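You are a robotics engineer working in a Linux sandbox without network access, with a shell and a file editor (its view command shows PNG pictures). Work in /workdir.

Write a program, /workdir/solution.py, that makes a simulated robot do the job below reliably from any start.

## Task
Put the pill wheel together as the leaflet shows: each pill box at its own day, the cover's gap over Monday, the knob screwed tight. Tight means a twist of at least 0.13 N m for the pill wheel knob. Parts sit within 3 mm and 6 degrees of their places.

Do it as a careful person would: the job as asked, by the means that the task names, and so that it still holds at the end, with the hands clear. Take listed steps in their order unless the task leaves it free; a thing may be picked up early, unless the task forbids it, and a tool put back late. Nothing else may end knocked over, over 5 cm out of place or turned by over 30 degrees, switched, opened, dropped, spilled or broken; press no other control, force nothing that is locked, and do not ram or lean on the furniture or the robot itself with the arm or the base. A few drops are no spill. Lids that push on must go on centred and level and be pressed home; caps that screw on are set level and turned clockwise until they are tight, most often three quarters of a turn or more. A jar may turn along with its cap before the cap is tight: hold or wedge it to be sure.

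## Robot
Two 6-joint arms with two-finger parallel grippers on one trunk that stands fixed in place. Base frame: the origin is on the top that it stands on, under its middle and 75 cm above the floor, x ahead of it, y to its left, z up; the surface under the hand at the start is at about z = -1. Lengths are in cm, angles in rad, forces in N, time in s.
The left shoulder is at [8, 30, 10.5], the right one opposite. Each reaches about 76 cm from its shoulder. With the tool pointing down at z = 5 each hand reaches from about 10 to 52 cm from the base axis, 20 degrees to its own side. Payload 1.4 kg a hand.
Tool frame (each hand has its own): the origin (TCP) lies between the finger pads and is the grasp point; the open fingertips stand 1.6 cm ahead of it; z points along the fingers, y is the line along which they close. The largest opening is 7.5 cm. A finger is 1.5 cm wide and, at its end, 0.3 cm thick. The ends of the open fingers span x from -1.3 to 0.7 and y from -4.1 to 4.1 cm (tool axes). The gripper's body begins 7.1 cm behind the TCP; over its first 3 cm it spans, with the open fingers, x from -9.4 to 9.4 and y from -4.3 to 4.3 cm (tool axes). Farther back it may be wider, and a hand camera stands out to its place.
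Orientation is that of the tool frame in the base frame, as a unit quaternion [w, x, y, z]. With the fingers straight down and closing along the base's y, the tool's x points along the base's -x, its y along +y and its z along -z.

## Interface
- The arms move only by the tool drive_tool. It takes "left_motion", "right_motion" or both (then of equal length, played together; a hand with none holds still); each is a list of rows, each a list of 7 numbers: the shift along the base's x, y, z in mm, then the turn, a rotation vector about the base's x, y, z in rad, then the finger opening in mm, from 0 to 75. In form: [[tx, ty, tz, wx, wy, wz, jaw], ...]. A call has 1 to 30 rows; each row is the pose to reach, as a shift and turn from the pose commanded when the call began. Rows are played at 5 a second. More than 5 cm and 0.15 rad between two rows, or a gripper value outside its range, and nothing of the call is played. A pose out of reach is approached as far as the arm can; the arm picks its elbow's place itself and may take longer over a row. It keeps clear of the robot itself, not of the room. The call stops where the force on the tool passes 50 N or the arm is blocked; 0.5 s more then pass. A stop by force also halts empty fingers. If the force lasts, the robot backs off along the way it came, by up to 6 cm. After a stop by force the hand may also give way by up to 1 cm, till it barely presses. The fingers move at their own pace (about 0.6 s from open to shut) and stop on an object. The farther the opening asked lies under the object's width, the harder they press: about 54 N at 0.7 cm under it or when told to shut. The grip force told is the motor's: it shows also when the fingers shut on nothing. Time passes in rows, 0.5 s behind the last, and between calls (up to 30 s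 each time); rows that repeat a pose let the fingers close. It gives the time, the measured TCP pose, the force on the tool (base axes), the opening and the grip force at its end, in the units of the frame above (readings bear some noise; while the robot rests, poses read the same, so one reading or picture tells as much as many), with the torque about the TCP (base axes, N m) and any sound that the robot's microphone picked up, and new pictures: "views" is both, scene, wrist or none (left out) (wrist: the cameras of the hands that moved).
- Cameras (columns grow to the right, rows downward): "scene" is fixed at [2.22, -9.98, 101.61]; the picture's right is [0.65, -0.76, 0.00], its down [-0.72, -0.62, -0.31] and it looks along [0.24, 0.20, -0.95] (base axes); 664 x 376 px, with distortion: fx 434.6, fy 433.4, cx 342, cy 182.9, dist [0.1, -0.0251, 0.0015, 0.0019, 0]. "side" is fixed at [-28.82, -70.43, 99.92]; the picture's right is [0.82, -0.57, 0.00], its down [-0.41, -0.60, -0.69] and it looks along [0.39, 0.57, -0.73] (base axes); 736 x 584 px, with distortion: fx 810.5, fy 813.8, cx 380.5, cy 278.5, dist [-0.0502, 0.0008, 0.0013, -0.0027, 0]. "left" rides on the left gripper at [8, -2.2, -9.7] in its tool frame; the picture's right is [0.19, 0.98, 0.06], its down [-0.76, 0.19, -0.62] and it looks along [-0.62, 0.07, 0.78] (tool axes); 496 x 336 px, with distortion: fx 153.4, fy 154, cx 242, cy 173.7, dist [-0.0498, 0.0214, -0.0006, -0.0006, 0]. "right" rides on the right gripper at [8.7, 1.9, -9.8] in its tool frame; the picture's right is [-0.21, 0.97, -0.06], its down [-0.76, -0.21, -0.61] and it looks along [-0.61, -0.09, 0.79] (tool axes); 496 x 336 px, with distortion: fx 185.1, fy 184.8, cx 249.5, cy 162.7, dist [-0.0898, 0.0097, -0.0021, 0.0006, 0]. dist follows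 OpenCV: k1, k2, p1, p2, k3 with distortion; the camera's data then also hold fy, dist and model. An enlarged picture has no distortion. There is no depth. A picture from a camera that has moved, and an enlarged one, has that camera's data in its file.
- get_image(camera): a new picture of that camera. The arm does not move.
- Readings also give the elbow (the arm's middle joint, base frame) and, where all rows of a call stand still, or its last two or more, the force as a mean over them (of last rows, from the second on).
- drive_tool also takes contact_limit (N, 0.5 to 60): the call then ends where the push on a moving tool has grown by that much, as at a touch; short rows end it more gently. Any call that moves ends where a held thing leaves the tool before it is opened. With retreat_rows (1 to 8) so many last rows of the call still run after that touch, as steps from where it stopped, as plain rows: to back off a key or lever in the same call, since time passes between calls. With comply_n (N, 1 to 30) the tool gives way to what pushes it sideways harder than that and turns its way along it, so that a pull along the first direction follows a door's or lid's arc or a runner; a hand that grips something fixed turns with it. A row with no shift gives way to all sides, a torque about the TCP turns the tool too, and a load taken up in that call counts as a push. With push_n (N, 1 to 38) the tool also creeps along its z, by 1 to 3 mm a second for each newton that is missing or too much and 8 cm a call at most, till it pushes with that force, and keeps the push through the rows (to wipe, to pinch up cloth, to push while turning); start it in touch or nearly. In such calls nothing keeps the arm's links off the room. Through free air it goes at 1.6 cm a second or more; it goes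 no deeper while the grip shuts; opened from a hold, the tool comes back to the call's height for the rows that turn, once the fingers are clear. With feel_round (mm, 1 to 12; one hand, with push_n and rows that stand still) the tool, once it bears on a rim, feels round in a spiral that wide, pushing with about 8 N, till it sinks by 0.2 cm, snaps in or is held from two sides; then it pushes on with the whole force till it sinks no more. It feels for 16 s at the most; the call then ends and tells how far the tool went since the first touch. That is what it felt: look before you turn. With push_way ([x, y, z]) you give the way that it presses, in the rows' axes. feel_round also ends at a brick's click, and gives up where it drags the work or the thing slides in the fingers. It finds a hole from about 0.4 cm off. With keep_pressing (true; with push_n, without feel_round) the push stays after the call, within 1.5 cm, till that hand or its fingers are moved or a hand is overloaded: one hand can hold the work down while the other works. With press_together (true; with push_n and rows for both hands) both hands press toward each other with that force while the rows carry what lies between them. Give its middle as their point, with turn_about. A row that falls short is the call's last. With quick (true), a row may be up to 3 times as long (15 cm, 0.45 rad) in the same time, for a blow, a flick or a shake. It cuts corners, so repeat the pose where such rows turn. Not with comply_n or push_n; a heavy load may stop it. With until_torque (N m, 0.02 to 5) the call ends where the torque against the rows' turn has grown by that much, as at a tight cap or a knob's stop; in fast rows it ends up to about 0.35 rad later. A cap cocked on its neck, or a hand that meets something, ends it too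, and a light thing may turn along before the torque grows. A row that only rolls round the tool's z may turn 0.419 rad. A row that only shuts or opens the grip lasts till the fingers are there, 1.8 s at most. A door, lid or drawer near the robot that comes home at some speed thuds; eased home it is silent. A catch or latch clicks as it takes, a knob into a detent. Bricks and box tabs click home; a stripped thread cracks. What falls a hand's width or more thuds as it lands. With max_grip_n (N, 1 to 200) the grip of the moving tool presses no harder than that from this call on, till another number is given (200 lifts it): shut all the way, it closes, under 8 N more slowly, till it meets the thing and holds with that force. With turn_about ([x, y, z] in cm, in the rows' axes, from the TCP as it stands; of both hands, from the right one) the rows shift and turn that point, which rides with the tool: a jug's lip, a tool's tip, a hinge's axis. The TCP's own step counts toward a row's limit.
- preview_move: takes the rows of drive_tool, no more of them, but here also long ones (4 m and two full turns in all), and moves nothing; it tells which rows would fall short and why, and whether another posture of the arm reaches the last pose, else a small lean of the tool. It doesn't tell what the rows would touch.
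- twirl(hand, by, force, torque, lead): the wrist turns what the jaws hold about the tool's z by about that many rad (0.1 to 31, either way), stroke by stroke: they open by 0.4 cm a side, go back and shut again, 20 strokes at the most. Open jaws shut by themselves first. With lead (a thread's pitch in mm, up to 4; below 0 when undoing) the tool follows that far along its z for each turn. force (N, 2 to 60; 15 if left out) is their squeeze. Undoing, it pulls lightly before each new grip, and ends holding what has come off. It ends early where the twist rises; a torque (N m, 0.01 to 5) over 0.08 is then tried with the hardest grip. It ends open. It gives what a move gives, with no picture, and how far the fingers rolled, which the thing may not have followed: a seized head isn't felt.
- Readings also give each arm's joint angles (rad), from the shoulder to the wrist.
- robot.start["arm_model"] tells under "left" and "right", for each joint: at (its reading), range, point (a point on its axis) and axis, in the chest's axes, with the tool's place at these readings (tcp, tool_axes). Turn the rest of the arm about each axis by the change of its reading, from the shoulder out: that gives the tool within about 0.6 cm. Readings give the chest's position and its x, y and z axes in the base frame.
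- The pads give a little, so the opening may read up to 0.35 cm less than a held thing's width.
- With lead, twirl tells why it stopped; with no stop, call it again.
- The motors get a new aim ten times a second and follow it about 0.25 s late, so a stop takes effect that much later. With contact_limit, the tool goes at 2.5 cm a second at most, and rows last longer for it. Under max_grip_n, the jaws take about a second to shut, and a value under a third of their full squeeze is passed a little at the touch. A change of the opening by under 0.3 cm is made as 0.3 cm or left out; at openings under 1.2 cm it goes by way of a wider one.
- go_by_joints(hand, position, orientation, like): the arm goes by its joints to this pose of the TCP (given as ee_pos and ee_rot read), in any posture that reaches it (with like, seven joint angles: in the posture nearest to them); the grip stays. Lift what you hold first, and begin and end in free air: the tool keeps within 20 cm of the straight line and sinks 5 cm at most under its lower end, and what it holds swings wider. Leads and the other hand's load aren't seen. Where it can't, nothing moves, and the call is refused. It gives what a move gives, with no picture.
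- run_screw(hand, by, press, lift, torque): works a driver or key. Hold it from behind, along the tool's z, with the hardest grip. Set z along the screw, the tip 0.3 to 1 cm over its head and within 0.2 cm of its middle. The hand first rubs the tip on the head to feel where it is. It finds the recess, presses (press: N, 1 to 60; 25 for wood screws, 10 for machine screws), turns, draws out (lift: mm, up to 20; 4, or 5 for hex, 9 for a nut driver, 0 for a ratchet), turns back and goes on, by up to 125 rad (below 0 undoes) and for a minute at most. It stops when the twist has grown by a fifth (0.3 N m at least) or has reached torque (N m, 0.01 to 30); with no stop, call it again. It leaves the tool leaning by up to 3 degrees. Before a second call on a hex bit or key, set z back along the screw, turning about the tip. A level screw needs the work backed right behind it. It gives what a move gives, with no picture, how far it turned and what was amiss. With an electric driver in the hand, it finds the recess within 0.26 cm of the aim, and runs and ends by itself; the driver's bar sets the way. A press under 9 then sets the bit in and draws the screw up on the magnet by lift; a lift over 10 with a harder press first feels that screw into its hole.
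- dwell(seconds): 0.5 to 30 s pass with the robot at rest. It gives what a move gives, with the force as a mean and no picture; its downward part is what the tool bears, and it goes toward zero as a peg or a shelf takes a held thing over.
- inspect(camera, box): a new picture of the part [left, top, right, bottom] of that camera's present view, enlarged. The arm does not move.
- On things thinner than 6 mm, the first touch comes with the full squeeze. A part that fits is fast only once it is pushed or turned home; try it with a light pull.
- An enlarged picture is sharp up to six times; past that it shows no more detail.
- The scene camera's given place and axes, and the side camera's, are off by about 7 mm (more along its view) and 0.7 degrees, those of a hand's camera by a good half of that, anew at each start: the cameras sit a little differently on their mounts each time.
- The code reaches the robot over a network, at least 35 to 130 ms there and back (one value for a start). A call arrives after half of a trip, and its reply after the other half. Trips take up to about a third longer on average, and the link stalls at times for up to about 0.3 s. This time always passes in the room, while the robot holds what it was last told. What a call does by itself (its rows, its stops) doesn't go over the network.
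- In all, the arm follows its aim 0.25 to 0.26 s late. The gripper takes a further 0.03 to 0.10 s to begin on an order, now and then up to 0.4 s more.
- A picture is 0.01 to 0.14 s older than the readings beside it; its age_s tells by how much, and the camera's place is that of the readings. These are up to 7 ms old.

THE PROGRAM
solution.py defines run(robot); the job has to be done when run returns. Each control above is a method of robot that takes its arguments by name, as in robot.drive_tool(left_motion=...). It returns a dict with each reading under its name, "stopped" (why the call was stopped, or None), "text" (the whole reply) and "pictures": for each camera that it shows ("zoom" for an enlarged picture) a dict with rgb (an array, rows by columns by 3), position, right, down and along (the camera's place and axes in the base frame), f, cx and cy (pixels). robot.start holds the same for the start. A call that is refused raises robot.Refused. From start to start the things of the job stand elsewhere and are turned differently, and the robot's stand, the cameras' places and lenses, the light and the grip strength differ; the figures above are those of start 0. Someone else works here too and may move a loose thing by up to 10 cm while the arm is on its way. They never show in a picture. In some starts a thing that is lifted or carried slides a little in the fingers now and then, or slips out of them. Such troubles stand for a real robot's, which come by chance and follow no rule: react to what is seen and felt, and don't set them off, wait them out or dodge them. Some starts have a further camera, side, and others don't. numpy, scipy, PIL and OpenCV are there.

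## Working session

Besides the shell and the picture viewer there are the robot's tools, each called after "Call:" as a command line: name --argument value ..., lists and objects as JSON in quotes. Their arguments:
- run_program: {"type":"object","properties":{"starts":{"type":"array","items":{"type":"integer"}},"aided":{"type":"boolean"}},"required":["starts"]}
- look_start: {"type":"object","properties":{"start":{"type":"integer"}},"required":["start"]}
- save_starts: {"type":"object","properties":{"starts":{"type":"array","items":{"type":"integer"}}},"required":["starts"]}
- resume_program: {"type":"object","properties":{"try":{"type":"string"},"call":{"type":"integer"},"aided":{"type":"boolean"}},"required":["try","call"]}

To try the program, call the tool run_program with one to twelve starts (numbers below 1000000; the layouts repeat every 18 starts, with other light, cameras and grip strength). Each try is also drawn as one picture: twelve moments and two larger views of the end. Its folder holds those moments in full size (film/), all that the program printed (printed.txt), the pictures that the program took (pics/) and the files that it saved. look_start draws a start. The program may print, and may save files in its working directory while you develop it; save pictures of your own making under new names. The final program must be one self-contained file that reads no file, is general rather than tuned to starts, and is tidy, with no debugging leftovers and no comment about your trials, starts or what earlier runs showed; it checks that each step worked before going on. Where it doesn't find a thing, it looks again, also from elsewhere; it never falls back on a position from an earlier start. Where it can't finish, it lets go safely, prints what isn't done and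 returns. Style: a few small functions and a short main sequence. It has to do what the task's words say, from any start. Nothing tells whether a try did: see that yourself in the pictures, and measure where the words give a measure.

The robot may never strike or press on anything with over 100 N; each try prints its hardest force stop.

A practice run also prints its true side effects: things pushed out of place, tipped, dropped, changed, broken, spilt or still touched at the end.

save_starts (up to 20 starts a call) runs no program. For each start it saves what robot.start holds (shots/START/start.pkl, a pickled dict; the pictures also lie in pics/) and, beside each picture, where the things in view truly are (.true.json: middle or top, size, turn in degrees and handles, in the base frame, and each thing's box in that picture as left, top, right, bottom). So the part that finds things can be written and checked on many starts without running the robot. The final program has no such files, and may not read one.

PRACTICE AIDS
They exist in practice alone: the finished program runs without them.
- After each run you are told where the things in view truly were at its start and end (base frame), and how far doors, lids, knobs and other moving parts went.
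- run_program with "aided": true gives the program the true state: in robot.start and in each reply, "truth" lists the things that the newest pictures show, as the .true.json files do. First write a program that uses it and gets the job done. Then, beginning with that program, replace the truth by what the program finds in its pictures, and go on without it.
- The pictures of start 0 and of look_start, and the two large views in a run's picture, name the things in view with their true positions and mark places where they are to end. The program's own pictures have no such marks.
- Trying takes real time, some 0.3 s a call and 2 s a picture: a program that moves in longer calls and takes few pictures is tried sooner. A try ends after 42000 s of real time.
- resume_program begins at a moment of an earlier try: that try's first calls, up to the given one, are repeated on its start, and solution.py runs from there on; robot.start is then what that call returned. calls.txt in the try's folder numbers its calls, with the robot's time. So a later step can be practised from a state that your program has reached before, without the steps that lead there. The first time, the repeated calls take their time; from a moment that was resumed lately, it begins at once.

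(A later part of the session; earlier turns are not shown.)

```bash
cd /workdir && ls . src dev && cat build.sh && cat src/p1_shapes.py src/p2_vision.py
```

```text
.:
__pycache__
build.sh
dev
lst.py
mont.py
pics
runs
shots
solution.py
src
start0
v

dev:
a1.py
c10.pkl
c12.pkl
c7.pkl
dbg.py
e1.py
g1.py
g2.py
g3.py
g4.py
g5.py
kin.py
lp.py
mkresume.py
resume.py
sol.py
t_cov.py
t_knob.py
t_plan.py
t_read.py
truthsurvey.py
vis0.py
x0.py

src:
p1_shapes.py
p2_vision.py
p3_arm.py
p4_bench.py
p6_plan.py
p7_task.py
#!/bin/bash
cd /workdir; cat src/p[0-9]*.py > dev/sol.py; cp dev/sol.py solution.py
for h in "$@"; do cat dev/$h >> solution.py; done
python3 -m py_compile solution.py
"""Assembles the pill wheel: the seven boxes, then the cover, then the knob.

The scene camera finds the parts. The hand cameras measure a held part and the wheel
side by side, by fitting their outlines, so errors of the arm's readings drop out.
Lengths are in cm, angles in rad; poses are 4 x 4 matrices.
"""
from dataclasses import dataclass
from itertools import product

import cv2
import numpy as np
from numpy.linalg import inv, norm
from scipy.ndimage import gaussian_filter1d
from scipy.optimize import least_squares
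from scipy.spatial import ConvexHull
from scipy.spatial.transform import Rotation

DAYS = {"Monday": (175, 32, 55), "Tuesday": (205, 100, 45), "Wednesday": (205, 170, 45),
        "Thursday": (55, 125, 60), "Friday": (50, 100, 170), "Saturday": (100, 52, 145),
        "Sunday": (210, 115, 150)}
TEAL = (40, 135, 125)
SECTOR = 2 * np.pi / 7

# Heights of a wheel 19.6 across; all sizes of the kit go with one measured scale.
FLOOR, WALL, SHOULDER, POST = 1.47, 2.215, 5.02, 8.0
BOX_HEIGHT, HUB_HEIGHT, KNOB_HEIGHT = 3.46, 1.76, 2.28
BOX_RADIUS = 5.16


class Setback(Exception):
    """A step did not work out; it may after a fresh look."""


# ---------------------------------------------------------------- geometry

def pose(shift=(0, 0, 0), turn=(0, 0, 0)):
    matrix = np.eye(4)
    matrix[:3, :3] = Rotation.from_rotvec(turn).as_matrix()
    matrix[:3, 3] = shift
    return matrix


def yawed(angle, shift=(0, 0, 0)):
    return pose(shift, (0, 0, angle))


def raised(poses, height):
    return pose((0, 0, height)) @ poses


def yaw_of(frame):
    return np.arctan2(frame[1, 0], frame[0, 0])


def tilt_of(frame):
    return np.arccos(np.clip(frame[..., 2, 2], -1, 1))


def apply(frames, points):
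    return np.asarray(points) @ np.swapaxes(frames[..., :3, :3], -1, -2) + frames[..., None, :3, 3]


def difference(a, b):
    """The shift and the rotation vector that lead from b to a."""
    turn = a[..., :3, :3] @ np.swapaxes(b[..., :3, :3], -1, -2)
    return np.concatenate([a[..., :3, 3] - b[..., :3, 3], Rotation.from_matrix(turn).as_rotvec()], -1)


def arc(radius, first=0.0, last=2 * np.pi * 47 / 48, count=48):
    angles = np.linspace(first, last, count)
    return np.c_[radius * np.cos(angles), radius * np.sin(angles)]


def rectangle(x0, x1, y0, y1):
    return np.array([(x0, y0), (x1, y0), (x1, y1), (x0, y1)], float)


def wedge(inner, outer, inset):
    """One day's sector, from a flat inner side to an outer arc, with its flanks inset."""
    half = inner * np.tan(SECTOR / 2) - inset / np.cos(SECTOR / 2)
    spread = SECTOR / 2 - np.arcsin(inset / outer)
    return np.vstack([(inner, -half), arc(outer, -spread, spread, 9), (inner, half)])


def prism(polygon, *heights):
    return np.vstack([np.c_[polygon, np.full(len(polygon), z)] for z in heights])


LOBES = [prism(arc(1.68 + 0.1 * np.cos(np.arange(48) * np.pi / 3)), z) for z in (0.62, 2.0)]
SHAPES = {"box": prism(wedge(3.0, 7.32, 0.21) - (BOX_RADIUS, 0), 0, BOX_HEIGHT),
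          "cover": prism(arc(2.07), 0.17, HUB_HEIGHT),
          "knob": np.vstack([prism(arc(1.13), 0), *LOBES, prism(arc(1.36), KNOB_HEIGHT)])}
COVER_DISC = prism(arc(7.64), 0, 0.33)
COVER_BARS = [apply(yawed(side * 0.446), prism(rectangle(2.0, 7.55, side * 0.015, side * 0.42), 0.2, 0.31))
              for side in (1, -1)]
PLATE = np.vstack([prism(arc(9.8), 0.1, FLOOR - 0.2), prism(arc(9.65), FLOOR)])
WHEEL_BODIES = [prism(arc(7.75), 0, WALL - 0.05), prism(arc(0.95), 0, SHOULDER), prism(arc(0.42), 0, POST)]
LABEL = prism(rectangle(7.92, 9.33, -1.735, 1.735), FLOOR)
POCKET = prism(wedge(2.94, 7.38, 0.15), WALL)

# Cross-sections of a finger as (z, back x, front x, thickness), from the tip to the root.
FINGER = [(1.6, -0.55, 0.6, 0.27), (-1.0, -2.63, 0.65, 0.7), (-3.0, -4.6, 0.7, 1.5),
          (-5.5, -9.4, 0.7, 2.3), (-10.0, -9.4, 0.7, 2.3)]


def finger_sections(gap, side, grow=0.0):
    return [prism(rectangle(back - grow, front + grow, side * (gap / 2 - grow), side * (gap / 2 + thick + grow)),
                  z + grow) for z, back, front, thick in FINGER]


@dataclass(eq=False)
class Part:
    name: str
    kind: str
    colour: tuple
    pose: np.ndarray = None
    seated: bool = False


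# ---------------------------------------------------------------- fitting outlines to pictures

def chroma(rgb):
    logs = np.log(np.asarray(rgb, np.float32) + 15)
    return logs - logs.mean(-1, keepdims=True)


def like(colour):
    """A cue: a function of the pixels that is higher inside an outline than outside."""
    return lambda rgb: -norm(chroma(rgb) - chroma(colour), axis=-1)


def pale(rgb):
    return np.log(rgb.min(-1) + 40)


def not_pale(rgb):
    return -pale(rgb)


def dark(rgb):
    return -np.log(rgb.max(-1) + 10)


class View:
    """A picture, and the camera pose that came with it."""

    def __init__(self, picture):
        self.rgb = cv2.GaussianBlur(np.asarray(picture["rgb"], np.float32), (0, 0), 0.8)
        self.size = np.array(self.rgb.shape[1::-1])
        self.focal, self.centre = picture["f"], np.array([picture["cx"], picture["cy"]])
        axes = np.transpose([picture["right"], picture["down"], picture["along"]])
        self.pose = pose(picture["position"], Rotation.from_matrix(axes).as_rotvec())

    def project(self, frame, points):
        seen = apply(frame, points)
        return seen[..., :2] / np.maximum(seen[..., 2:], 0.5) * self.focal + self.centre

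    def shows(self, pixels):
        return ((pixels > 3) & (pixels < self.size - 4)).all(-1)


def enlarge(robot, camera, points):
    """A new picture of the region round these points, given in the camera's frame."""
    whole = View(robot.start["pictures"][camera])
    pixels = whole.project(np.eye(4), points)
    low = np.clip(pixels.min(0), 0, whole.size - 40)
    high = np.clip(pixels.max(0), low + 40, whole.size)
    return View(robot.inspect(camera=camera, box=[int(v) for v in (*low, *high)])["pictures"]["zoom"])


def sample(image, pixels):
    return cv2.remap(image, pixels.astype(np.float32), None, cv2.INTER_LINEAR, borderMode=cv2.BORDER_REPLICATE)


def along(corners, step=0.3, longest=np.inf):
    """Points and tangents round a closed outline, leaving out sides wider than `longest`."""
    points, tangents = [], []
    for a, b in zip(corners, np.roll(corners, -1, 0)):
        if norm((b - a)[:2]) < longest:
            count = max(1, int(norm(b - a) / step))
            points += [a + (b - a) * (i + 0.75) / (count + 0.5) for i in range(count)]
            tangents += [(b - a) / norm(b - a)] * count
    return np.array(points), np.array(tangents)


def silhouette(body, frame, step=0.15, longest=np.inf):
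    seen = apply(frame, body)
    return along(body[ConvexHull(seen[:, :2] / np.maximum(seen[:, 2:], 0.5)).vertices[::-1]], step, longest)


def hidden(points, bodies):
    """Which points lie behind one of the convex bodies; all in the camera's frame."""
    covered = np.zeros(len(points), bool)
    for body in bodies:
        planes = ConvexHull(body).equations
        far, near = points @ planes[:, :3].T + planes[:, 3], planes[:, 3]
        crossing = far / (far - near + 1e-12)
        enters = np.where(far > near, crossing, 0).max(1).clip(0)
        covered |= enters < np.where(far < near, crossing, 1).min(1).clip(max=1) - 0.003
    return covered


def wheel_edges(scale, frame, days):
    """Edge groups of the wheel's base, each (points, tangents, cue), for its empty days."""
    edges = [(*along(apply(yawed(-day * SECTOR), LABEL * scale), 0.2), not_pale) for day in range(7)]
    edges += [(*along(apply(yawed(-day * SECTOR), POCKET * scale), 0.4), not_pale) for day in days]
    return edges + [(*silhouette(PLATE * scale, frame, 0.6), pale)]


def box_edges(scale, frame, colour):
    return [(*silhouette(SHAPES["box"] * scale, frame), like(colour))]


def cover_edges(scale, frame, colour):
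    hub = SHAPES["cover"] * scale
    edges = [(*silhouette(bar * scale, frame), like(colour)) for bar in COVER_BARS]
    rim = np.vstack([arc(7.64, 0.55, 2 * np.pi - 0.55, 80), arc(7.31, 2 * np.pi - 0.55, 0.55, 80)])
    edges.append((*along(prism(rim, 0.3) * scale, 0.5), pale))
    shown = [~hidden(apply(frame, points), [apply(frame, hub * 1.05)]) for points, _, _ in edges]
    edges = [(points[keep], tangents[keep], cue) for (points, tangents, cue), keep in zip(edges, shown)]
    return edges + [(*silhouette(hub, frame), pale)]


def knob_edges(scale, frame, colour):
    """The lobes' lower rim on the near side, their upper rim on the far side, and the upright edges between."""
    cue, eye = like(colour), inv(frame)[:2, 3]
    points, tangents = silhouette(SHAPES["knob"] * scale, frame)
    upright = abs(tangents[:, 2]) > 0.99
    edges = [(points[upright], tangents[upright], cue)]
    for rim, side, least in zip(LOBES, (1, -1), (0.7, 0.1)):
        points, tangents = along(rim * scale, 0.1)
        keep = side * points[:, :2] @ eye > least * norm(eye) * norm(points[:, :2], axis=1)
        edges.append((points[keep], tangents[keep], cue))
    return edges


def part_edges(part, scale, frame):
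    return {"box": box_edges, "cover": cover_edges, "knob": knob_edges}[part.kind](scale, frame, part.colour)


def finger_edges(gap):
    (tip, back, front, thin), (root, back2, front2, thick) = FINGER[:2]
    rim = np.array([(front2, thick, root), (front, thin, tip), (front, 0, tip), (back, 0, tip), (back2, 0, root)])
    rim += (0, gap / 2, 0)
    return [(*along(corners, 0.12, 3.0), dark) for corners in (rim, rim[::-1] * (1, -1, 1))]


def visible_edges(view, frame, edges, screens):
    """For each edge group: its points in sight, their pixels, outward normals and the cue."""
    covered = hidden(apply(frame, np.vstack([group[0] for group in edges])), screens)
    for points, tangents, cue in edges:
        pixels = view.project(frame, points)
        ahead = view.project(frame, points + 0.01 * tangents) - pixels
        normals = ahead[:, ::-1] * (-1, 1) / (norm(ahead, axis=1, keepdims=True) + 1e-12)
        keep, covered = view.shows(pixels) & ~covered[:len(points)], covered[len(points):]
        if keep.any():
            yield points[keep], pixels[keep], normals[keep], cue


def find_edges(view, pixels, normals, cue, reach):
    """The likeliest edge within `reach` pixels along each normal, and how clear it is (0 to 1)."""
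    steps = np.arange(-reach - 3, reach + 3.01, 0.5)
    line = pixels[:, None] + steps[:, None] * normals[:, None]
    across = normals[:, None, ::-1] * (1, -1)
    profile = np.mean([sample(view.rgb, line + k * across) for k in (-1.5, 0, 1.5)], 0)
    slope = norm(gaussian_filter1d(profile, 1.2, axis=1, order=1), axis=2)
    before, here, after, steps = slope[:, 4:-6], slope[:, 5:-5], slope[:, 6:-4], steps[5:-5]
    level = cue(profile)
    drop = (level[:, :-10] - level[:, 10:]) * ((here >= before) & (here >= after))
    best = np.arange(len(pixels)), (drop * np.sqrt(here) * np.exp(-0.5 * (steps / reach) ** 2)).argmax(1)
    shift = steps[best[1]] + 0.25 * np.clip((before - after) / (before - 2 * here + after - 1e-9), -1, 1)[best]
    return pixels + shift[:, None] * normals, np.clip(drop[best] / 0.08 - 0.3, 0, 1)


def rough_fit(view, frame, model, reach, turns):
    """Slides the outline over the picture, by up to `reach` cm, to where it matches best."""
    per_cm = view.focal / frame[2, 3]
    blur = max(1.5, reach * per_cm / 14)
    shifts = np.array(list(product(np.linspace(-reach, reach, 31) * per_cm, repeat=2)))
    fields, tries = {}, []
    for turn in turns:
        turned, score = frame @ yawed(turn), np.zeros(len(shifts))
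        for _, pixels, normals, cue in visible_edges(view, turned, *model(turned)):
            if cue not in fields:
                slope = np.dstack(np.gradient(cv2.GaussianBlur(cue(view.rgb), (0, 0), blur))[::-1])
                fields[cue] = slope / (norm(slope, axis=2, keepdims=True) + 0.05 / blur)
            score -= (sample(fields[cue], pixels + shifts[:, None]) * normals).sum((1, 2))
        tries.append((score.max(), turned, shifts[score.argmax()]))
    _, turned, shift = max(tries, key=lambda entry: entry[0])
    return pose((*shift / per_cm, 0)) @ turned


def fit(view, guess, model, reach, spread, turns=(0,)):
    """Fits a model to a picture; gives its pose in the camera's frame and the share of edges found.

    model(frame) gives the edge groups and the bodies that may hide them; spread is how far
    the guess may be off along and about its own axes.
    """
    start = frame = rough_fit(view, guess, model, reach, turns)
    change, stiffness = np.zeros(6), np.diag(np.asarray(spread, float) ** -2)
    for width in (0.45, 0.35, 0.25, 0.17, 0.12, 0.08, 0.06):
        width = max(2.0, width * view.focal / frame[2, 3])
        groups = [(points, normals, *find_edges(view, pixels, normals, cue, width))
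                  for points, pixels, normals, cue in visible_edges(view, frame, *model(frame))]
        if not groups:
            return guess, 0.0
        points, normals, targets, clarity = map(np.concatenate, zip(*groups))

        def misses(x):
            return ((view.project(start @ pose(x[:3], x[3:]), points) - targets) * normals).sum(1)

        for tolerance in np.maximum(0.6, width / np.array([2, 3, 4])):
            miss = misses(change)
            slopes = np.array([(misses(change + 1e-5 * axis) - miss) / 1e-5 for axis in np.eye(6)])
            weighted = slopes * clarity / (tolerance + miss ** 2 / tolerance) ** 2
            change -= np.linalg.solve(weighted @ slopes.T + stiffness, weighted @ miss + stiffness @ change)
        frame = start @ pose(change[:3], change[3:])
    return frame, ((clarity > 0.3) & (abs(misses(change)) < width / 2)).sum() / max(len(points), 25)
```

```bash
cd /workdir && cat src/p3_arm.py src/p4_bench.py
```

```text
# ---------------------------------------------------------------- an arm

SLOW = 0.12  # share of the full pace


class Arm:
    """Kinematics, hand camera and friction-compensated motion of one arm."""

    JOINTS = [0, 1, 3, 4, 5, 6]

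    def __init__(self, robot, name):
        self.robot, self.name = robot, name
        model, chest = robot.start["arm_model"][name], np.array(robot.start["chest position"])
        self.zero, self.range, self.points, axes = (
            np.array(model[key])[self.JOINTS] for key in ("at", "range", "point", "axis"))
        self.points += chest
        self.axes = axes / norm(axes, axis=1, keepdims=True)
        self.home = pose(model["tcp"] + chest, Rotation.from_matrix(np.transpose(model["tool_axes"])).as_rotvec())
        self.foot = self.points[0, :2]
        self.bias = np.zeros(6)  # true joint angles less their readings
        self.lag = np.array([[-6, -21, -19, -9, -7, -9], [6, 19, 12, 8, 7, 9]]) / 1000  # going down, going up
        self.take(robot.start)
        self.aim, self.jaw = self.q, 7.5
        self.mount = inv(self.tool) @ View(robot.start["pictures"][name]).pose
        self.load = self.hold = None  # the part in the fingers, and its pose in the tool's frame

    def take(self, reply):
        """Takes over a reply; the joint angles are refined by the pose read with them."""
        w, *xyz = reply[self.name + "_ee_rot"]
        read = pose(reply[self.name + "_ee_pos"], Rotation.from_quat([*xyz, w]).as_rotvec())
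        angles = np.array(reply[self.name + "_joint angles"])[self.JOINTS]
        tool, places, axes = self.chain(angles)
        weights = np.repeat([0.04, 0.6], 3)
        slopes = np.c_[np.cross(axes, tool[:3, 3] - places), axes] * weights
        self.reading = angles + np.linalg.solve(slopes @ slopes.T + np.eye(6), slopes @ (difference(read, tool) * weights))
        self.gap, self.reply = reply[self.name + "_finger_gap"], reply

    @property
    def q(self):
        return self.reading + self.bias

    @property
    def tool(self):
        return self.chain(self.q)[0]

    @property
    def camera(self):
        return self.tool @ self.mount

    def chain(self, q):
        """The tool's pose, and each joint's place and axis, for one or many postures."""
        frame, places, axes = np.broadcast_to(np.eye(4), (*q.shape[:-1], 4, 4)), [], []
        for angle, point, axis in zip(np.moveaxis(q - self.zero, -1, 0), self.points, self.axes):
            places.append(frame[..., :3, :3] @ point + frame[..., :3, 3])
            axes.append(frame[..., :3, :3] @ axis)
            screw = np.zeros((4, 4))
            screw[:3, :3], screw[:3, 3] = np.cross(np.eye(3), axis), np.cross(point, axis)
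            angle = np.asarray(angle)[..., None, None]
            frame = frame @ (np.eye(4) + np.sin(angle) * screw + (1 - np.cos(angle)) * (screw @ screw))
        return frame @ self.home, np.stack(places, -2), np.stack(axes, -2)

    def solve(self, goals, seed=None, bounded=True, margin=0.03):
        """Postures nearest to the goals, position first, and whether each goal is reached."""
        low, high = self.range.T + self.bias + [[margin], [-margin]]
        low[2] = 0.45 + 2 * margin  # short of a straight elbow
        q = np.zeros((len(goals), 6)) + ([0, 0.5, 1.4, 1.2, np.pi / 2, 0] if seed is None else seed)
        if seed is None:
            bearing = np.angle((goals[:, :2, 3] - self.foot) @ (1, 1j))
            roll = np.angle(goals[:, :2, 1] @ (1, 1j) * np.exp(-1j * (bearing + np.pi / 2)))
            q[:, 0], q[:, 5] = bearing * self.axes[0, 2], roll * self.axes[5, 2]
        weights = np.array([1, 1, 1, 4, 4, 4])
        for _ in range(12):
            tool, places, axes = self.chain(q)
            error = difference(goals, tool) * weights
            slopes = np.concatenate([np.cross(axes, tool[:, None, :3, 3] - places), axes], 2) * weights
            step = np.linalg.solve(slopes @ slopes.swapaxes(1, 2) + 0.2 * np.eye(6), slopes @ error[..., None])[..., 0]
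            if bounded:
                slopes[((q <= low) & (step < 0)) | ((q >= high) & (step > 0))] = 0
                step = np.linalg.solve(slopes @ slopes.swapaxes(1, 2) + 0.2 * np.eye(6), slopes @ error[..., None])[..., 0]
            q = q + step / np.maximum(1, abs(step).max(1, keepdims=True) / 0.5)
            q = np.clip(q, low, high) if bounded else q
        return q, norm(error, axis=1) < 0.03

    def posture(self, goal):
        return self.solve(goal[None], self.q)[0][0]

    def between(self, a, b, pace=1.0):
        """Postures from a to b that lie a row apart."""
        tools = self.chain(np.linspace(a, b, 9))[0]
        steps = difference(tools[1:], tools[:-1])
        rows = 8 * max(norm(steps[:, :3], axis=1).max() / 4, norm(steps[:, 3:], axis=1).max() / 0.14)
        return list(np.linspace(a, b, 2 + int(rows / pace))[1:])

    def drive(self, aims, **options):
        """Sends the motors through these aims, given as joint readings."""
        for first in range(0, len(aims), 21):
            part = np.array(aims[first:first + 21])
            steps = difference(self.chain(part)[0], self.chain(self.aim)[0]) * (10, 10, 10, 1, 1, 1)
            rows = np.c_[steps, np.full(len(part), 10 * self.jaw)].tolist()
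            self.take(self.robot.drive_tool(**{self.name + "_motion": rows}, views="none", **options))
            self.aim = part[-1]
            if self.reply["stopped"]:
                self.aim = self.reading
                raise Setback(f"the {self.name} arm was stopped: {self.reply['stopped']}")

    def follow(self, postures, pace=1.0):
        """Goes through the postures, each joint led by as much as its friction holds it back."""
        aims, here = [self.aim], self.reading
        for goal in np.asarray(postures) - self.bias:
            way = goal - here
            lead = np.where(abs(way) < 0.0008, self.lag.mean(0), np.where(way > 0, self.lag[1], self.lag[0]))
            for row in self.between(here, goal, pace):
                aims += self.between(aims[-1], row + lead)
            here = goal
        self.drive(aims[1:] + aims[-1:] * 2)

    def settle(self, target, learning):
        """Goes slowly to a posture in free air, and learns from how far each joint falls short."""
        way = target - self.q
        self.follow([target], SLOW)
        short = np.clip(target - self.q, -0.006, 0.006) * (abs(way) > 0.001)
        self.lag[(way > 0).astype(int), np.arange(6)] += learning * short

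    def move(self, goal, within=None):
        """Goes slowly to a nearby pose; in free air it corrects till it is `within` that many cm."""
        target = self.posture(goal)
        if not within:
            return self.follow([target], SLOW)
        for _ in range(4):
            self.settle(target, 0.35)
            if norm(difference(self.chain(target)[0], self.tool) * (1, 1, 0.6, 6, 6, 12)) < within:
                return

    def reach_for(self, point):
        """The posture that brings the load to a point by the shoulder and the wrist's two bends alone."""
        q, joints = self.q, [1, 3, 4]
        for _ in range(3):
            tool, places, axes = self.chain(q)
            load = (tool @ self.hold)[:3, 3]
            q[joints] += np.linalg.solve(np.cross(axes[joints], load - places[joints]).T, point - load)
        return q

    def trim(self, point):
        """Bends the wrist till the shoulder alone would lower the load onto the point."""
        for _ in range(12):
            way = (self.reach_for(point) - self.q) * (0, 0, 0, 1, 1, 0)
            way[abs(way) < 0.0014] = 0
            if not way.any():
                return
            self.settle(self.q + way, 0.5)

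    def set_jaw(self, opening, force=20):
        self.jaw = float(np.clip(opening, 0, 7.5))
        self.drive([self.aim] * 4, max_grip_n=force)

    def look(self, frame, points):
        """An enlarged picture of points given in a frame."""
        return enlarge(self.robot, self.name, apply(inv(self.camera) @ frame, points))

    def screens(self):
        """The fingers, as convex bodies in the camera's frame."""
        fingers = [finger_sections(self.gap, side, 0.12) for side in (1, -1)]
        bodies = [np.vstack(pair) for finger in fingers for pair in zip(finger, finger[1:])]
        return [apply(inv(self.mount), body) for body in bodies + [prism(rectangle(-9.4, 0.8, -5, 5), -6.5, -10)]]

    def outline(self, q, gap):
        """Points on the wrist, the camera and the fingers, for each posture and opening."""
        tool, places, _ = self.chain(q)
        wrist = apply(tool, [(-4.4, 0, -16.6)])[:, 0]
        motors = np.stack([wrist, places[:, 3], wrist + 1.9 * (places[:, 4] - wrist)], 1)
        points = [(motors[:, :, None] + prism(arc(4.0)[::8], -2.5)).reshape(len(q), 18, 3),
                  apply(tool @ self.mount, list(product((-1.5, 1.5), (-1.5, 1.5), (-2.6, 0.2))))]
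        for side in (1, -1):
            sections = finger_sections(0, side)
            finger = np.vstack([a + (b - a) * t for a, b in zip(sections, sections[1:]) for t in (0, 0.25, 0.5, 0.75)])
            points.append(apply(tool, finger) + side * np.reshape(gap, (-1, 1, 1)) / 2 * tool[:, None, :3, 1])
        return np.concatenate(points, 1)


# ---------------------------------------------------------------- the workplace

CELL, CORNER, GRID = 0.2, np.array([-40.0, -100.0]), (1000, 750)  # maps of the table; rows go along y


def cells(points):
    return (np.asarray(points)[..., :2] - CORNER) / CELL


class Bench:
    """The arms, and what is known of the things on the table."""

    def __init__(self, robot):
        self.robot = robot
        self.arms = [Arm(robot, "left"), Arm(robot, "right")]
        self.boxes = [Part(f"{day} box", "box", colour) for day, colour in DAYS.items()]
        self.cover, self.knob = Part("cover", "cover", TEAL), Part("knob", "knob", TEAL)
        self.parts = [*self.boxes, self.cover, self.knob]
        self.scene = View(robot.start["pictures"]["scene"]).pose
        self.table, self.scale = -0.5, 0.97
        self.wheel = self.leaflet = None

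    def flat(self, frame):
        return yawed(yaw_of(frame), (*frame[:2, 3], self.table))

    def seat(self, part):
        """Where a part belongs, in the wheel's frame."""
        if part.kind == "box":
            return yawed(-self.boxes.index(part) * SECTOR) @ pose(self.scale * np.array([BOX_RADIUS, 0, FLOOR]))
        return pose((0, 0, self.scale * (SHOULDER + (HUB_HEIGHT if part is self.knob else 0))))

    def body(self, part):
        return SHAPES[part.kind] * self.scale

    def wheel_bodies(self):
        seated = [apply(self.seat(part), 1.03 * self.body(part)) for part in self.parts if part.seated]
        return [body * self.scale for body in WHEEL_BODIES] + seated

    def loose(self, but=None):
        held = [arm.load for arm in self.arms]
        return [part for part in self.parts if part.pose is not None and not part.seated and part not in (but, *held)]


class Relief:
    """A height map of everything that a hand must keep clear of."""

    def __init__(self, bench, but=None):
        bodies = [prism(arc(6.5), 70)] + [prism(arc(6.0) + arm.foot, 15) for arm in bench.arms]
        bodies += [prism(rectangle(-4.2, 4.2, -10.5, 10.5) + arm.foot, 2.5) for arm in bench.arms]
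        bodies += [apply(part.pose, bench.body(part)) for part in bench.loose(but)]
        if bench.cover in bench.loose(but):
            bodies.append(apply(bench.cover.pose, COVER_DISC * bench.scale))
        if bench.wheel is not None:
            bodies += [apply(bench.wheel, body) for body in (PLATE * bench.scale, *bench.wheel_bodies())]
        if bench.leaflet is not None:
            foot, width = bench.leaflet
            bodies += [apply(foot, prism(rectangle(0.5 * z - 1.5, 22, -width / 2 - 1, width / 2 + 1), z))
                       for z in range(2, 31, 2)]
        heights = np.full(GRID, bench.table, np.float32)
        for body in sorted(bodies, key=lambda body: body[:, 2].max()):
            cv2.fillConvexPoly(heights, cv2.convexHull(np.rint(cells(body)).astype(np.int32)), body[:, 2].max())
        self.layers = [(cv2.dilate(heights, cv2.getStructuringElement(cv2.MORPH_ELLIPSE, (size, size))) + above, price)
                       for size, above, price in ((1, 0.0, 20.0), (7, 0.3, 3.0), (19, 1.0, 1.0))]

    def crowding(self, points):
        """A price for each set of points that grows as they come near to things or into them."""
        column, row = np.moveaxis(np.clip(np.rint(cells(points)).astype(int), 0, np.array(GRID[::-1]) - 1), -1, 0)
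        return sum(price * (heights[row, column] - points[..., 2]).max(-1).clip(0, 1.5) for heights, price in self.layers)


def travel(bench, arm, target, low=None):
    """Goes to a posture by the shortest way that clears everything, rising and drawing in as needed."""
    relief, ends = Relief(bench), np.array([arm.q, target])
    tools = arm.chain(ends)[0]
    outward = tools[:, :2, 3] - arm.foot
    ways = []
    for height, reach in product((0, 7, 9, 11, 13, 15, 19, 24), (90, 36, 28, 20)):
        goals = tools.copy()
        goals[:, 2, 3] = np.maximum(goals[:, 2, 3], bench.table + height)
        lifted = arm.solve(goals, ends)[0]
        goals[:, :2, 3] = arm.foot + outward * np.minimum(1, reach / norm(outward, axis=1, keepdims=True))
        drawn = arm.solve(goals, lifted)[0]
        way = np.array([ends[0], lifted[0], *drawn, lifted[1], ends[1]])
        postures = np.linspace(way[:-1], way[1:], 40, axis=1).reshape(-1, 6)
        points = arm.outline(postures, max(arm.gap, arm.jaw))
        if arm.load:
            load = COVER_DISC if arm.load is bench.cover else SHAPES[arm.load.kind]
            load = np.vstack([load * (share, share, 1) for share in (1, 0.7, 0.35)]) * bench.scale
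            points = np.concatenate([points, apply(arm.chain(postures)[0] @ arm.hold, load)], 1)
        steps = norm(np.diff(points, axis=0), axis=2).max(1)
        ways.append((steps @ (1 + 4 * relief.crowding(points[1:])), way))
    way = min(ways, key=lambda entry: entry[0])[1]
    arm.follow([b for a, b in zip(way[:-2], way[1:-1]) if min(abs(b - a).max(), abs(b - target).max()) > 0.02] + [target])


def park(bench, arm, bearing=1.9):
    """Folds the arm and swings it out to its own side."""
    target = np.array([bearing * np.sign(arm.foot[1]) * arm.axes[0, 2], -0.15, 1.85, 1.35, np.pi / 2, 0])
    if abs(target - arm.q).max() > 0.15:
        travel(bench, arm, target)


def approach(bench, arm, goal):
    for other in bench.arms:
        if other is not arm:
            park(bench, other)
    travel(bench, arm, arm.solve(goal[None])[0][0])


# ---------------------------------------------------------------- measuring with the hand cameras

def measure(arm, guess, extent, edges, bodies, reach, spread, turns=(0,)):
    """Fits a thing near `guess` in a new picture; `bodies` are those that may hide it, in its frame."""
    view = arm.look(guess, np.vstack([extent + corner for corner in (reach + 0.3) * np.vstack([np.eye(3), -np.eye(3)])]))
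    fingers = arm.screens()
    frame, share = fit(view, inv(arm.camera) @ guess,
                       lambda frame: (edges(frame), fingers + [apply(frame, body) for body in bodies]),
                       reach, spread, turns)
    return arm.camera @ frame, share


def see_wheel(bench, arm, reach=1.0):
    days = [day for day, box in enumerate(bench.boxes) if not box.seated]
    bodies = bench.wheel_bodies()
    if arm.load:
        bodies.append(apply(inv(bench.wheel) @ arm.tool @ arm.hold, 1.05 * bench.body(arm.load)))
    found, share = measure(arm, bench.wheel, PLATE * bench.scale, lambda frame: wheel_edges(bench.scale, frame, days),
                           bodies, reach, (1, 1, 1, 0.03, 0.03, 0.1), (0, -0.08, 0.08))
    if share < 0.5:
        raise Setback("the wheel is not where it was")
    bench.wheel = found


def see_part(bench, arm, part, guess, reach=1.2, lean=0.01):
    bodies = [apply(other.pose, bench.body(other)) for other in bench.loose(part)]
    bodies += [apply(bench.wheel, body) for body in bench.wheel_bodies()]
    turns = np.arange(-2, 3) * np.pi / 20 if part is bench.knob else (0, -0.12, 0.12)
    found, share = measure(arm, guess, COVER_DISC * bench.scale if part is bench.cover else bench.body(part),
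                           lambda frame: part_edges(part, bench.scale, frame),
                           [apply(inv(guess), body) for body in bodies], reach, (0.5, 0.5, 0.3, lean, lean, 0.2), turns)
    if share < 0.55:
        raise Setback(f"the {part.name} is not where it should be")
    part.pose = found


def see_load(bench, arm):
    """Measures how the part sits in the fingers."""
    see_part(bench, arm, arm.load, arm.tool @ arm.hold, 0.8, 0.03)
    arm.hold = inv(arm.tool) @ arm.load.pose


def find_mount(arm):
    """Corrects the hand camera's place on the tool by the open fingers' tips; tells whether they were seen."""
    edges = finger_edges(arm.gap)
    view = arm.look(arm.tool, prism(rectangle(-2, 2, -5.5, 5.5), -1, 2.5))
    frame, share = fit(view, inv(arm.mount), lambda _: (edges, []), 1.0, (0.4, 0.4, 0.4, 1e-4, 1e-4, 0.003))
    if share > 0.7:
        arm.mount = inv(frame)
    return share > 0.7


def gaze(bench, arm, swing, height):
    """A tool pose from which the hand camera sees the whole wheel past the fingers."""
    offset = bench.wheel[:2, 3] - arm.foot
    back = max(11.0, norm(offset) - 32)
    sight = yawed(np.arctan2(*offset[::-1]) + 0.4 * swing, bench.wheel[:3, 3]) @ pose(
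        (-back, 0, height), (0, np.pi - np.arctan2(back, height), 0))
    return sight @ yawed(-swing) @ pose(turn=(0, 0.25, 0)) @ pose(-arm.mount[:3, 3])


def calibrate(bench):
    """Finds the arms' joint errors, the cameras' errors, the table's height and the kit's scale from views of the wheel."""
    wheel, sightings = bench.wheel, []
    for index, arm in enumerate(bench.arms):
        mounted = False
        for swing, height in ((0.8, 24), (0, 28), (-0.8, 24), (0.2, 22)):
            approach(bench, arm, gaze(bench, arm, swing, height))
            mounted = mounted or find_mount(arm)
            try:
                see_wheel(bench, arm, 4.5)
                sightings.append((index, arm.reading, inv(arm.camera) @ bench.wheel))
            except Setback:
                continue
        bench.wheel = wheel
    tips = pose((0, 0, 1))

    def unpack(x):
        mounts = [tips @ pose(m[:3], m[3:]) @ inv(tips) @ arm.mount for m, arm in zip(x[12:24].reshape(2, 6), bench.arms)]
        return x[:12].reshape(2, 6), mounts, bench.scene @ pose(x[24:27], x[27:30]), wheel @ yawed(x[33], x[30:33]), 1 + x[34]

    def misses(x):
        biases, mounts, scene, base, growth = unpack(x)
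        views = [(bench.arms[i].chain(q + biases[i])[0] @ mounts[i], seen, [0.07] * 3 + [0.004] * 3)
                 for i, q, seen in sightings]
        views.append((scene, inv(bench.scene) @ wheel, (0.05, 0.05, 0.3, 1, 1, 0.004)))
        spread = [0.03] * 12 + ([0.06] * 3 + [0.005] * 3) * 2 + [0.45, 0.45, 0.8] + [0.007] * 3 + [3, 3, 0.5, 0.1, 0.05]
        return np.concatenate([x / spread] + [
            (difference(inv(camera) @ base, seen) - np.r_[(growth - 1) * seen[:3, 3], 0, 0, 0]) / noise
            for camera, seen, noise in views])

    biases, mounts, scene, bench.wheel, growth = unpack(least_squares(misses, np.zeros(35), loss="soft_l1", f_scale=2).x)
    bench.scene, bench.table, bench.scale = scene, bench.wheel[2, 3], bench.scale * growth
    for arm, bias, mount in zip(bench.arms, biases, mounts):
        arm.bias, arm.mount = bias, mount
```

```bash
cd /workdir && cat src/p6_plan.py src/p7_task.py
```

```text
# ---------------------------------------------------------------- choosing a hand, a grasp and a way

@dataclass
class Grasp:
    pose: np.ndarray  # of the tool, in the part's frame
    width: float
    price: float
    final: bool  # whether the part can be seated with it


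def grasps(bench, part):
    """Grasps from above, upright or leaning about the line along which the fingers close."""
    if part.kind == "box":  # from the inner side to the arc, or from a flank to the corner opposite
        slant = np.pi / 2 + SECTOR / 2
        lines = [((0, 0), 0, 4.32, True)]
        lines += [((0.25, -0.55 * side), side * slant, 5.4, False) for side in (1, -1)]
        tips, off_centre = BOX_HEIGHT * bench.scale - 1.6, 0.35
    else:
        width, tips = (4.14, 0.55) if part is bench.cover else (3.4, 0.55)
        lines = [((0, 0), np.pi / 8 + step * np.pi / 4, width, True) for step in range(4)]
        lines += [((0, 0), step * np.pi / 4, width, True) for step in range(4) if part is bench.cover]
        off_centre = 0.0
    found = []
    for (middle, line, width, final), flip, lean in product(lines, (1, -1), np.radians([0, *range(-50, 51, 10)])):
        tool = yawed(line + flip * np.pi / 2, (*np.multiply(middle, bench.scale), 0)) @ pose(turn=(0, np.pi + lean, 0))
        tool = tool @ pose((off_centre if final else 0, 0, -0.8))
        tool = raised(tool, tips - apply(tool, finger_sections(0, 1)[0])[:, 2].min())
        found.append(Grasp(tool, width * bench.scale, 6 * lean ** 2 + abs(lean) + 2 * (not final), final))
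    return found


def prices(arm, relief, places, choices, play):
    """For each place of the part and each grasp: the price of having the hand there."""
    goals = (places[:, None] @ np.array([grasp.pose for grasp in choices])).reshape(-1, 4, 4)
    gaps = np.tile([grasp.width + play for grasp in choices], len(places))
    postures, reached = arm.solve(goals, margin=0.07)
    price = np.full(len(goals), np.inf)
    price[reached] = relief.crowding(arm.outline(postures[reached], gaps[reached])) + 0.1 * postures[reached, 5] ** 2
    return price.reshape(len(places), -1)


def seating_poses(bench, part):
    """For each way of seating the part, the poses that it goes through."""
    seat = bench.wheel @ bench.seat(part)
    if part is bench.knob:
        return np.array([[raised(seat, height) @ yawed(start - turn) for height, turn in ((2.2, 0), (0, 0), (1, 0.8), (1, 1.6))]
                         for start in np.arange(24) * np.pi / 12])
    return np.array([[raised(seat, height) for height in (0.4, 3.8 if part is bench.cover else 3.0)]])


def resting_places(bench, part, relief):
    """Free places on the table where the part can be set down to be taken again."""
    radius = 9.5 if part is bench.cover else 6.0
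    spots = np.array([(x, y, bench.table + 1.2) for x in range(16, 45, 4) for y in range(-48, 49, 4)])
    disc = prism(np.vstack([arc(r) for r in np.arange(0, radius + 0.1, 1)]), 0)
    spots = spots[relief.crowding(spots[:, None] + disc) == 0]
    wishes = [(26, 0), *(arm.foot + (24, 0) for arm in bench.arms), part.pose[:2, 3]]
    chosen = {norm(spots[:, :2] - wish, axis=1).argmin() for wish in wishes if len(spots)}
    return [yawed(turn * np.pi / 6, (*spots[index, :2], bench.table)) for index in chosen for turn in range(12)]


def plan(bench, part):
    """The next move of a part: the arm, the grasp, where it goes, and whether that is its seat."""
    relief, choices, seatings = Relief(bench, but=part), grasps(bench, part), seating_poses(bench, part)
    places = np.array([part.pose, *resting_places(bench, part, relief)])
    own = np.tile([grasp.price for grasp in choices], 2) + 4
    there = np.hstack([prices(arm, relief, places, choices, 1.4) for arm in bench.arms])
    seated = np.hstack([prices(arm, relief, seatings.reshape(-1, 4, 4), choices, 0.5) for arm in bench.arms])
    seated = seated.reshape(*seatings.shape[:2], -1).max(1) + np.tile([0 if g.final else np.inf for g in choices], 2)
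    carry = 0.02 * norm(places[:, None, :2, 3] - places[:, :2, 3], axis=2)
    finishing = there + 2 * own - 4 + seated.min(0)
    moving = there[:, None] + there + own + carry[..., None]
    remaining = finishing.min(1)
    for _ in range(3):
        remaining = np.minimum(remaining, (moving.min(2) + remaining).min(1))
    if not np.isfinite(remaining[0]):
        raise Setback(f"no hand can bring the {part.name} to its seat")
    final = finishing[0].min() <= remaining[0]
    if final:
        best = finishing[0].argmin()
        goal = seatings[seated[:, best].argmin(), 0]
    else:
        place, best = np.unravel_index((moving[0] + remaining[:, None]).argmin(), there.shape)
        goal = places[place]
    return bench.arms[best // len(choices)], choices[best % len(choices)], goal, final


# ---------------------------------------------------------------- handling the parts

def pick(bench, arm, part, grasp):
    planned = part.pose
    arm.jaw = min(7.5, grasp.width + 1.4)
    approach(bench, arm, raised(part.pose @ grasp.pose, 4.0))
    see_part(bench, arm, part, part.pose, 1.6)
    arm.move(raised(part.pose @ grasp.pose, 2.2), within=0.3)
    see_part(bench, arm, part, part.pose, 0.8)
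    arm.move(part.pose @ grasp.pose, within=0.15)
    arm.set_jaw(0)
    if abs(arm.gap + 0.1 - grasp.width) > 0.5:
        raise Setback(f"the fingers missed the {part.name}")
    arm.load, arm.hold = part, inv(arm.tool) @ part.pose
    arm.move(raised(arm.tool, 1.5))
    see_load(bench, arm)


def release(arm, play=0.6, lift=3.0):
    arm.set_jaw(arm.gap + play)
    arm.load = None
    arm.move(raised(arm.tool, lift))


def set_down(bench, arm, part, place):
    approach(bench, arm, raised(place, 1.5) @ inv(arm.hold))
    see_load(bench, arm)
    arm.move(raised(place, -0.1) @ inv(arm.hold))
    release(arm, 1.2)
    see_part(bench, arm, part, place)


def insert(bench, arm, seat, mouth, clear):
    """Lowers the held part from `clear` over its seat till it is past the seat's mouth, trying round about."""
    approach(bench, arm, bench.wheel @ raised(seat, clear) @ inv(arm.hold))
    see_load(bench, arm)
    see_wheel(bench, arm, 2.0)
    for attempt in range(10):
        arm.move(bench.wheel @ raised(seat, mouth + 0.5) @ inv(arm.hold), within=0.25)
        see_load(bench, arm)
        aside = arc(0.05 * np.sqrt(max(0, attempt - 1)), 2.4 * attempt, count=1)
        way = apply(seat, prism(aside, mouth, mouth - 0.5, mouth - 0.85))
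        for _ in range(2):
            see_wheel(bench, arm)
            arm.trim(apply(bench.wheel, way)[0])
        over = arm.q
        entered, inside = (arm.reach_for(point) for point in apply(bench.wheel, way[1:]))
        arm.follow([over + (entered - over) * (0, 1, 0, 0, 0, 0), inside], SLOW / 2)
        see_load(bench, arm)
        see_wheel(bench, arm)
        if (inv(bench.wheel @ seat) @ arm.load.pose)[2, 3] < mouth - 0.3:
            return
        arm.follow([over], SLOW)
    raise Setback(f"the {arm.load.name} does not go into its seat")


def seat_box(bench, arm, box, goal):
    seat = bench.seat(box)
    insert(bench, arm, seat, (WALL - FLOOR) * bench.scale, 4.5)
    release(arm)
    see_wheel(bench, arm)
    see_part(bench, arm, box, bench.wheel @ seat, lean=0.1)
    box.seated = True


def seat_cover(bench, arm, cover, goal):
    seat = bench.seat(cover)
    insert(bench, arm, seat, (POST - SHOULDER) * bench.scale, 4.5)
    for height in (1.2, -0.1):
        arm.move(bench.wheel @ raised(seat, height) @ inv(arm.hold))
        see_load(bench, arm)
        see_wheel(bench, arm)
    release(arm, 1.2, 4)
    see_wheel(bench, arm)
    see_part(bench, arm, cover, bench.wheel @ seat, lean=0.1)
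    cover.seated = True


def seat_knob(bench, arm, knob, goal):
    seat = bench.seat(knob) @ yawed(yaw_of(inv(bench.wheel) @ goal))
    insert(bench, arm, seat, (POST - SHOULDER - HUB_HEIGHT) * bench.scale, 2.8)
    knob.seated = True


def install(bench, part):
    while not part.seated:
        arm, grasp, goal, final = plan(bench, part)
        pick(bench, arm, part, grasp)
        {"box": seat_box, "cover": seat_cover, "knob": seat_knob}[part.kind](bench, arm, part, goal) if final else set_down(bench, arm, part, goal)


def run(robot):
    bench = Bench(robot)
    survey(bench)
    calibrate(bench)
    survey(bench)
    for part in bench.parts:
        install(bench, part)
```

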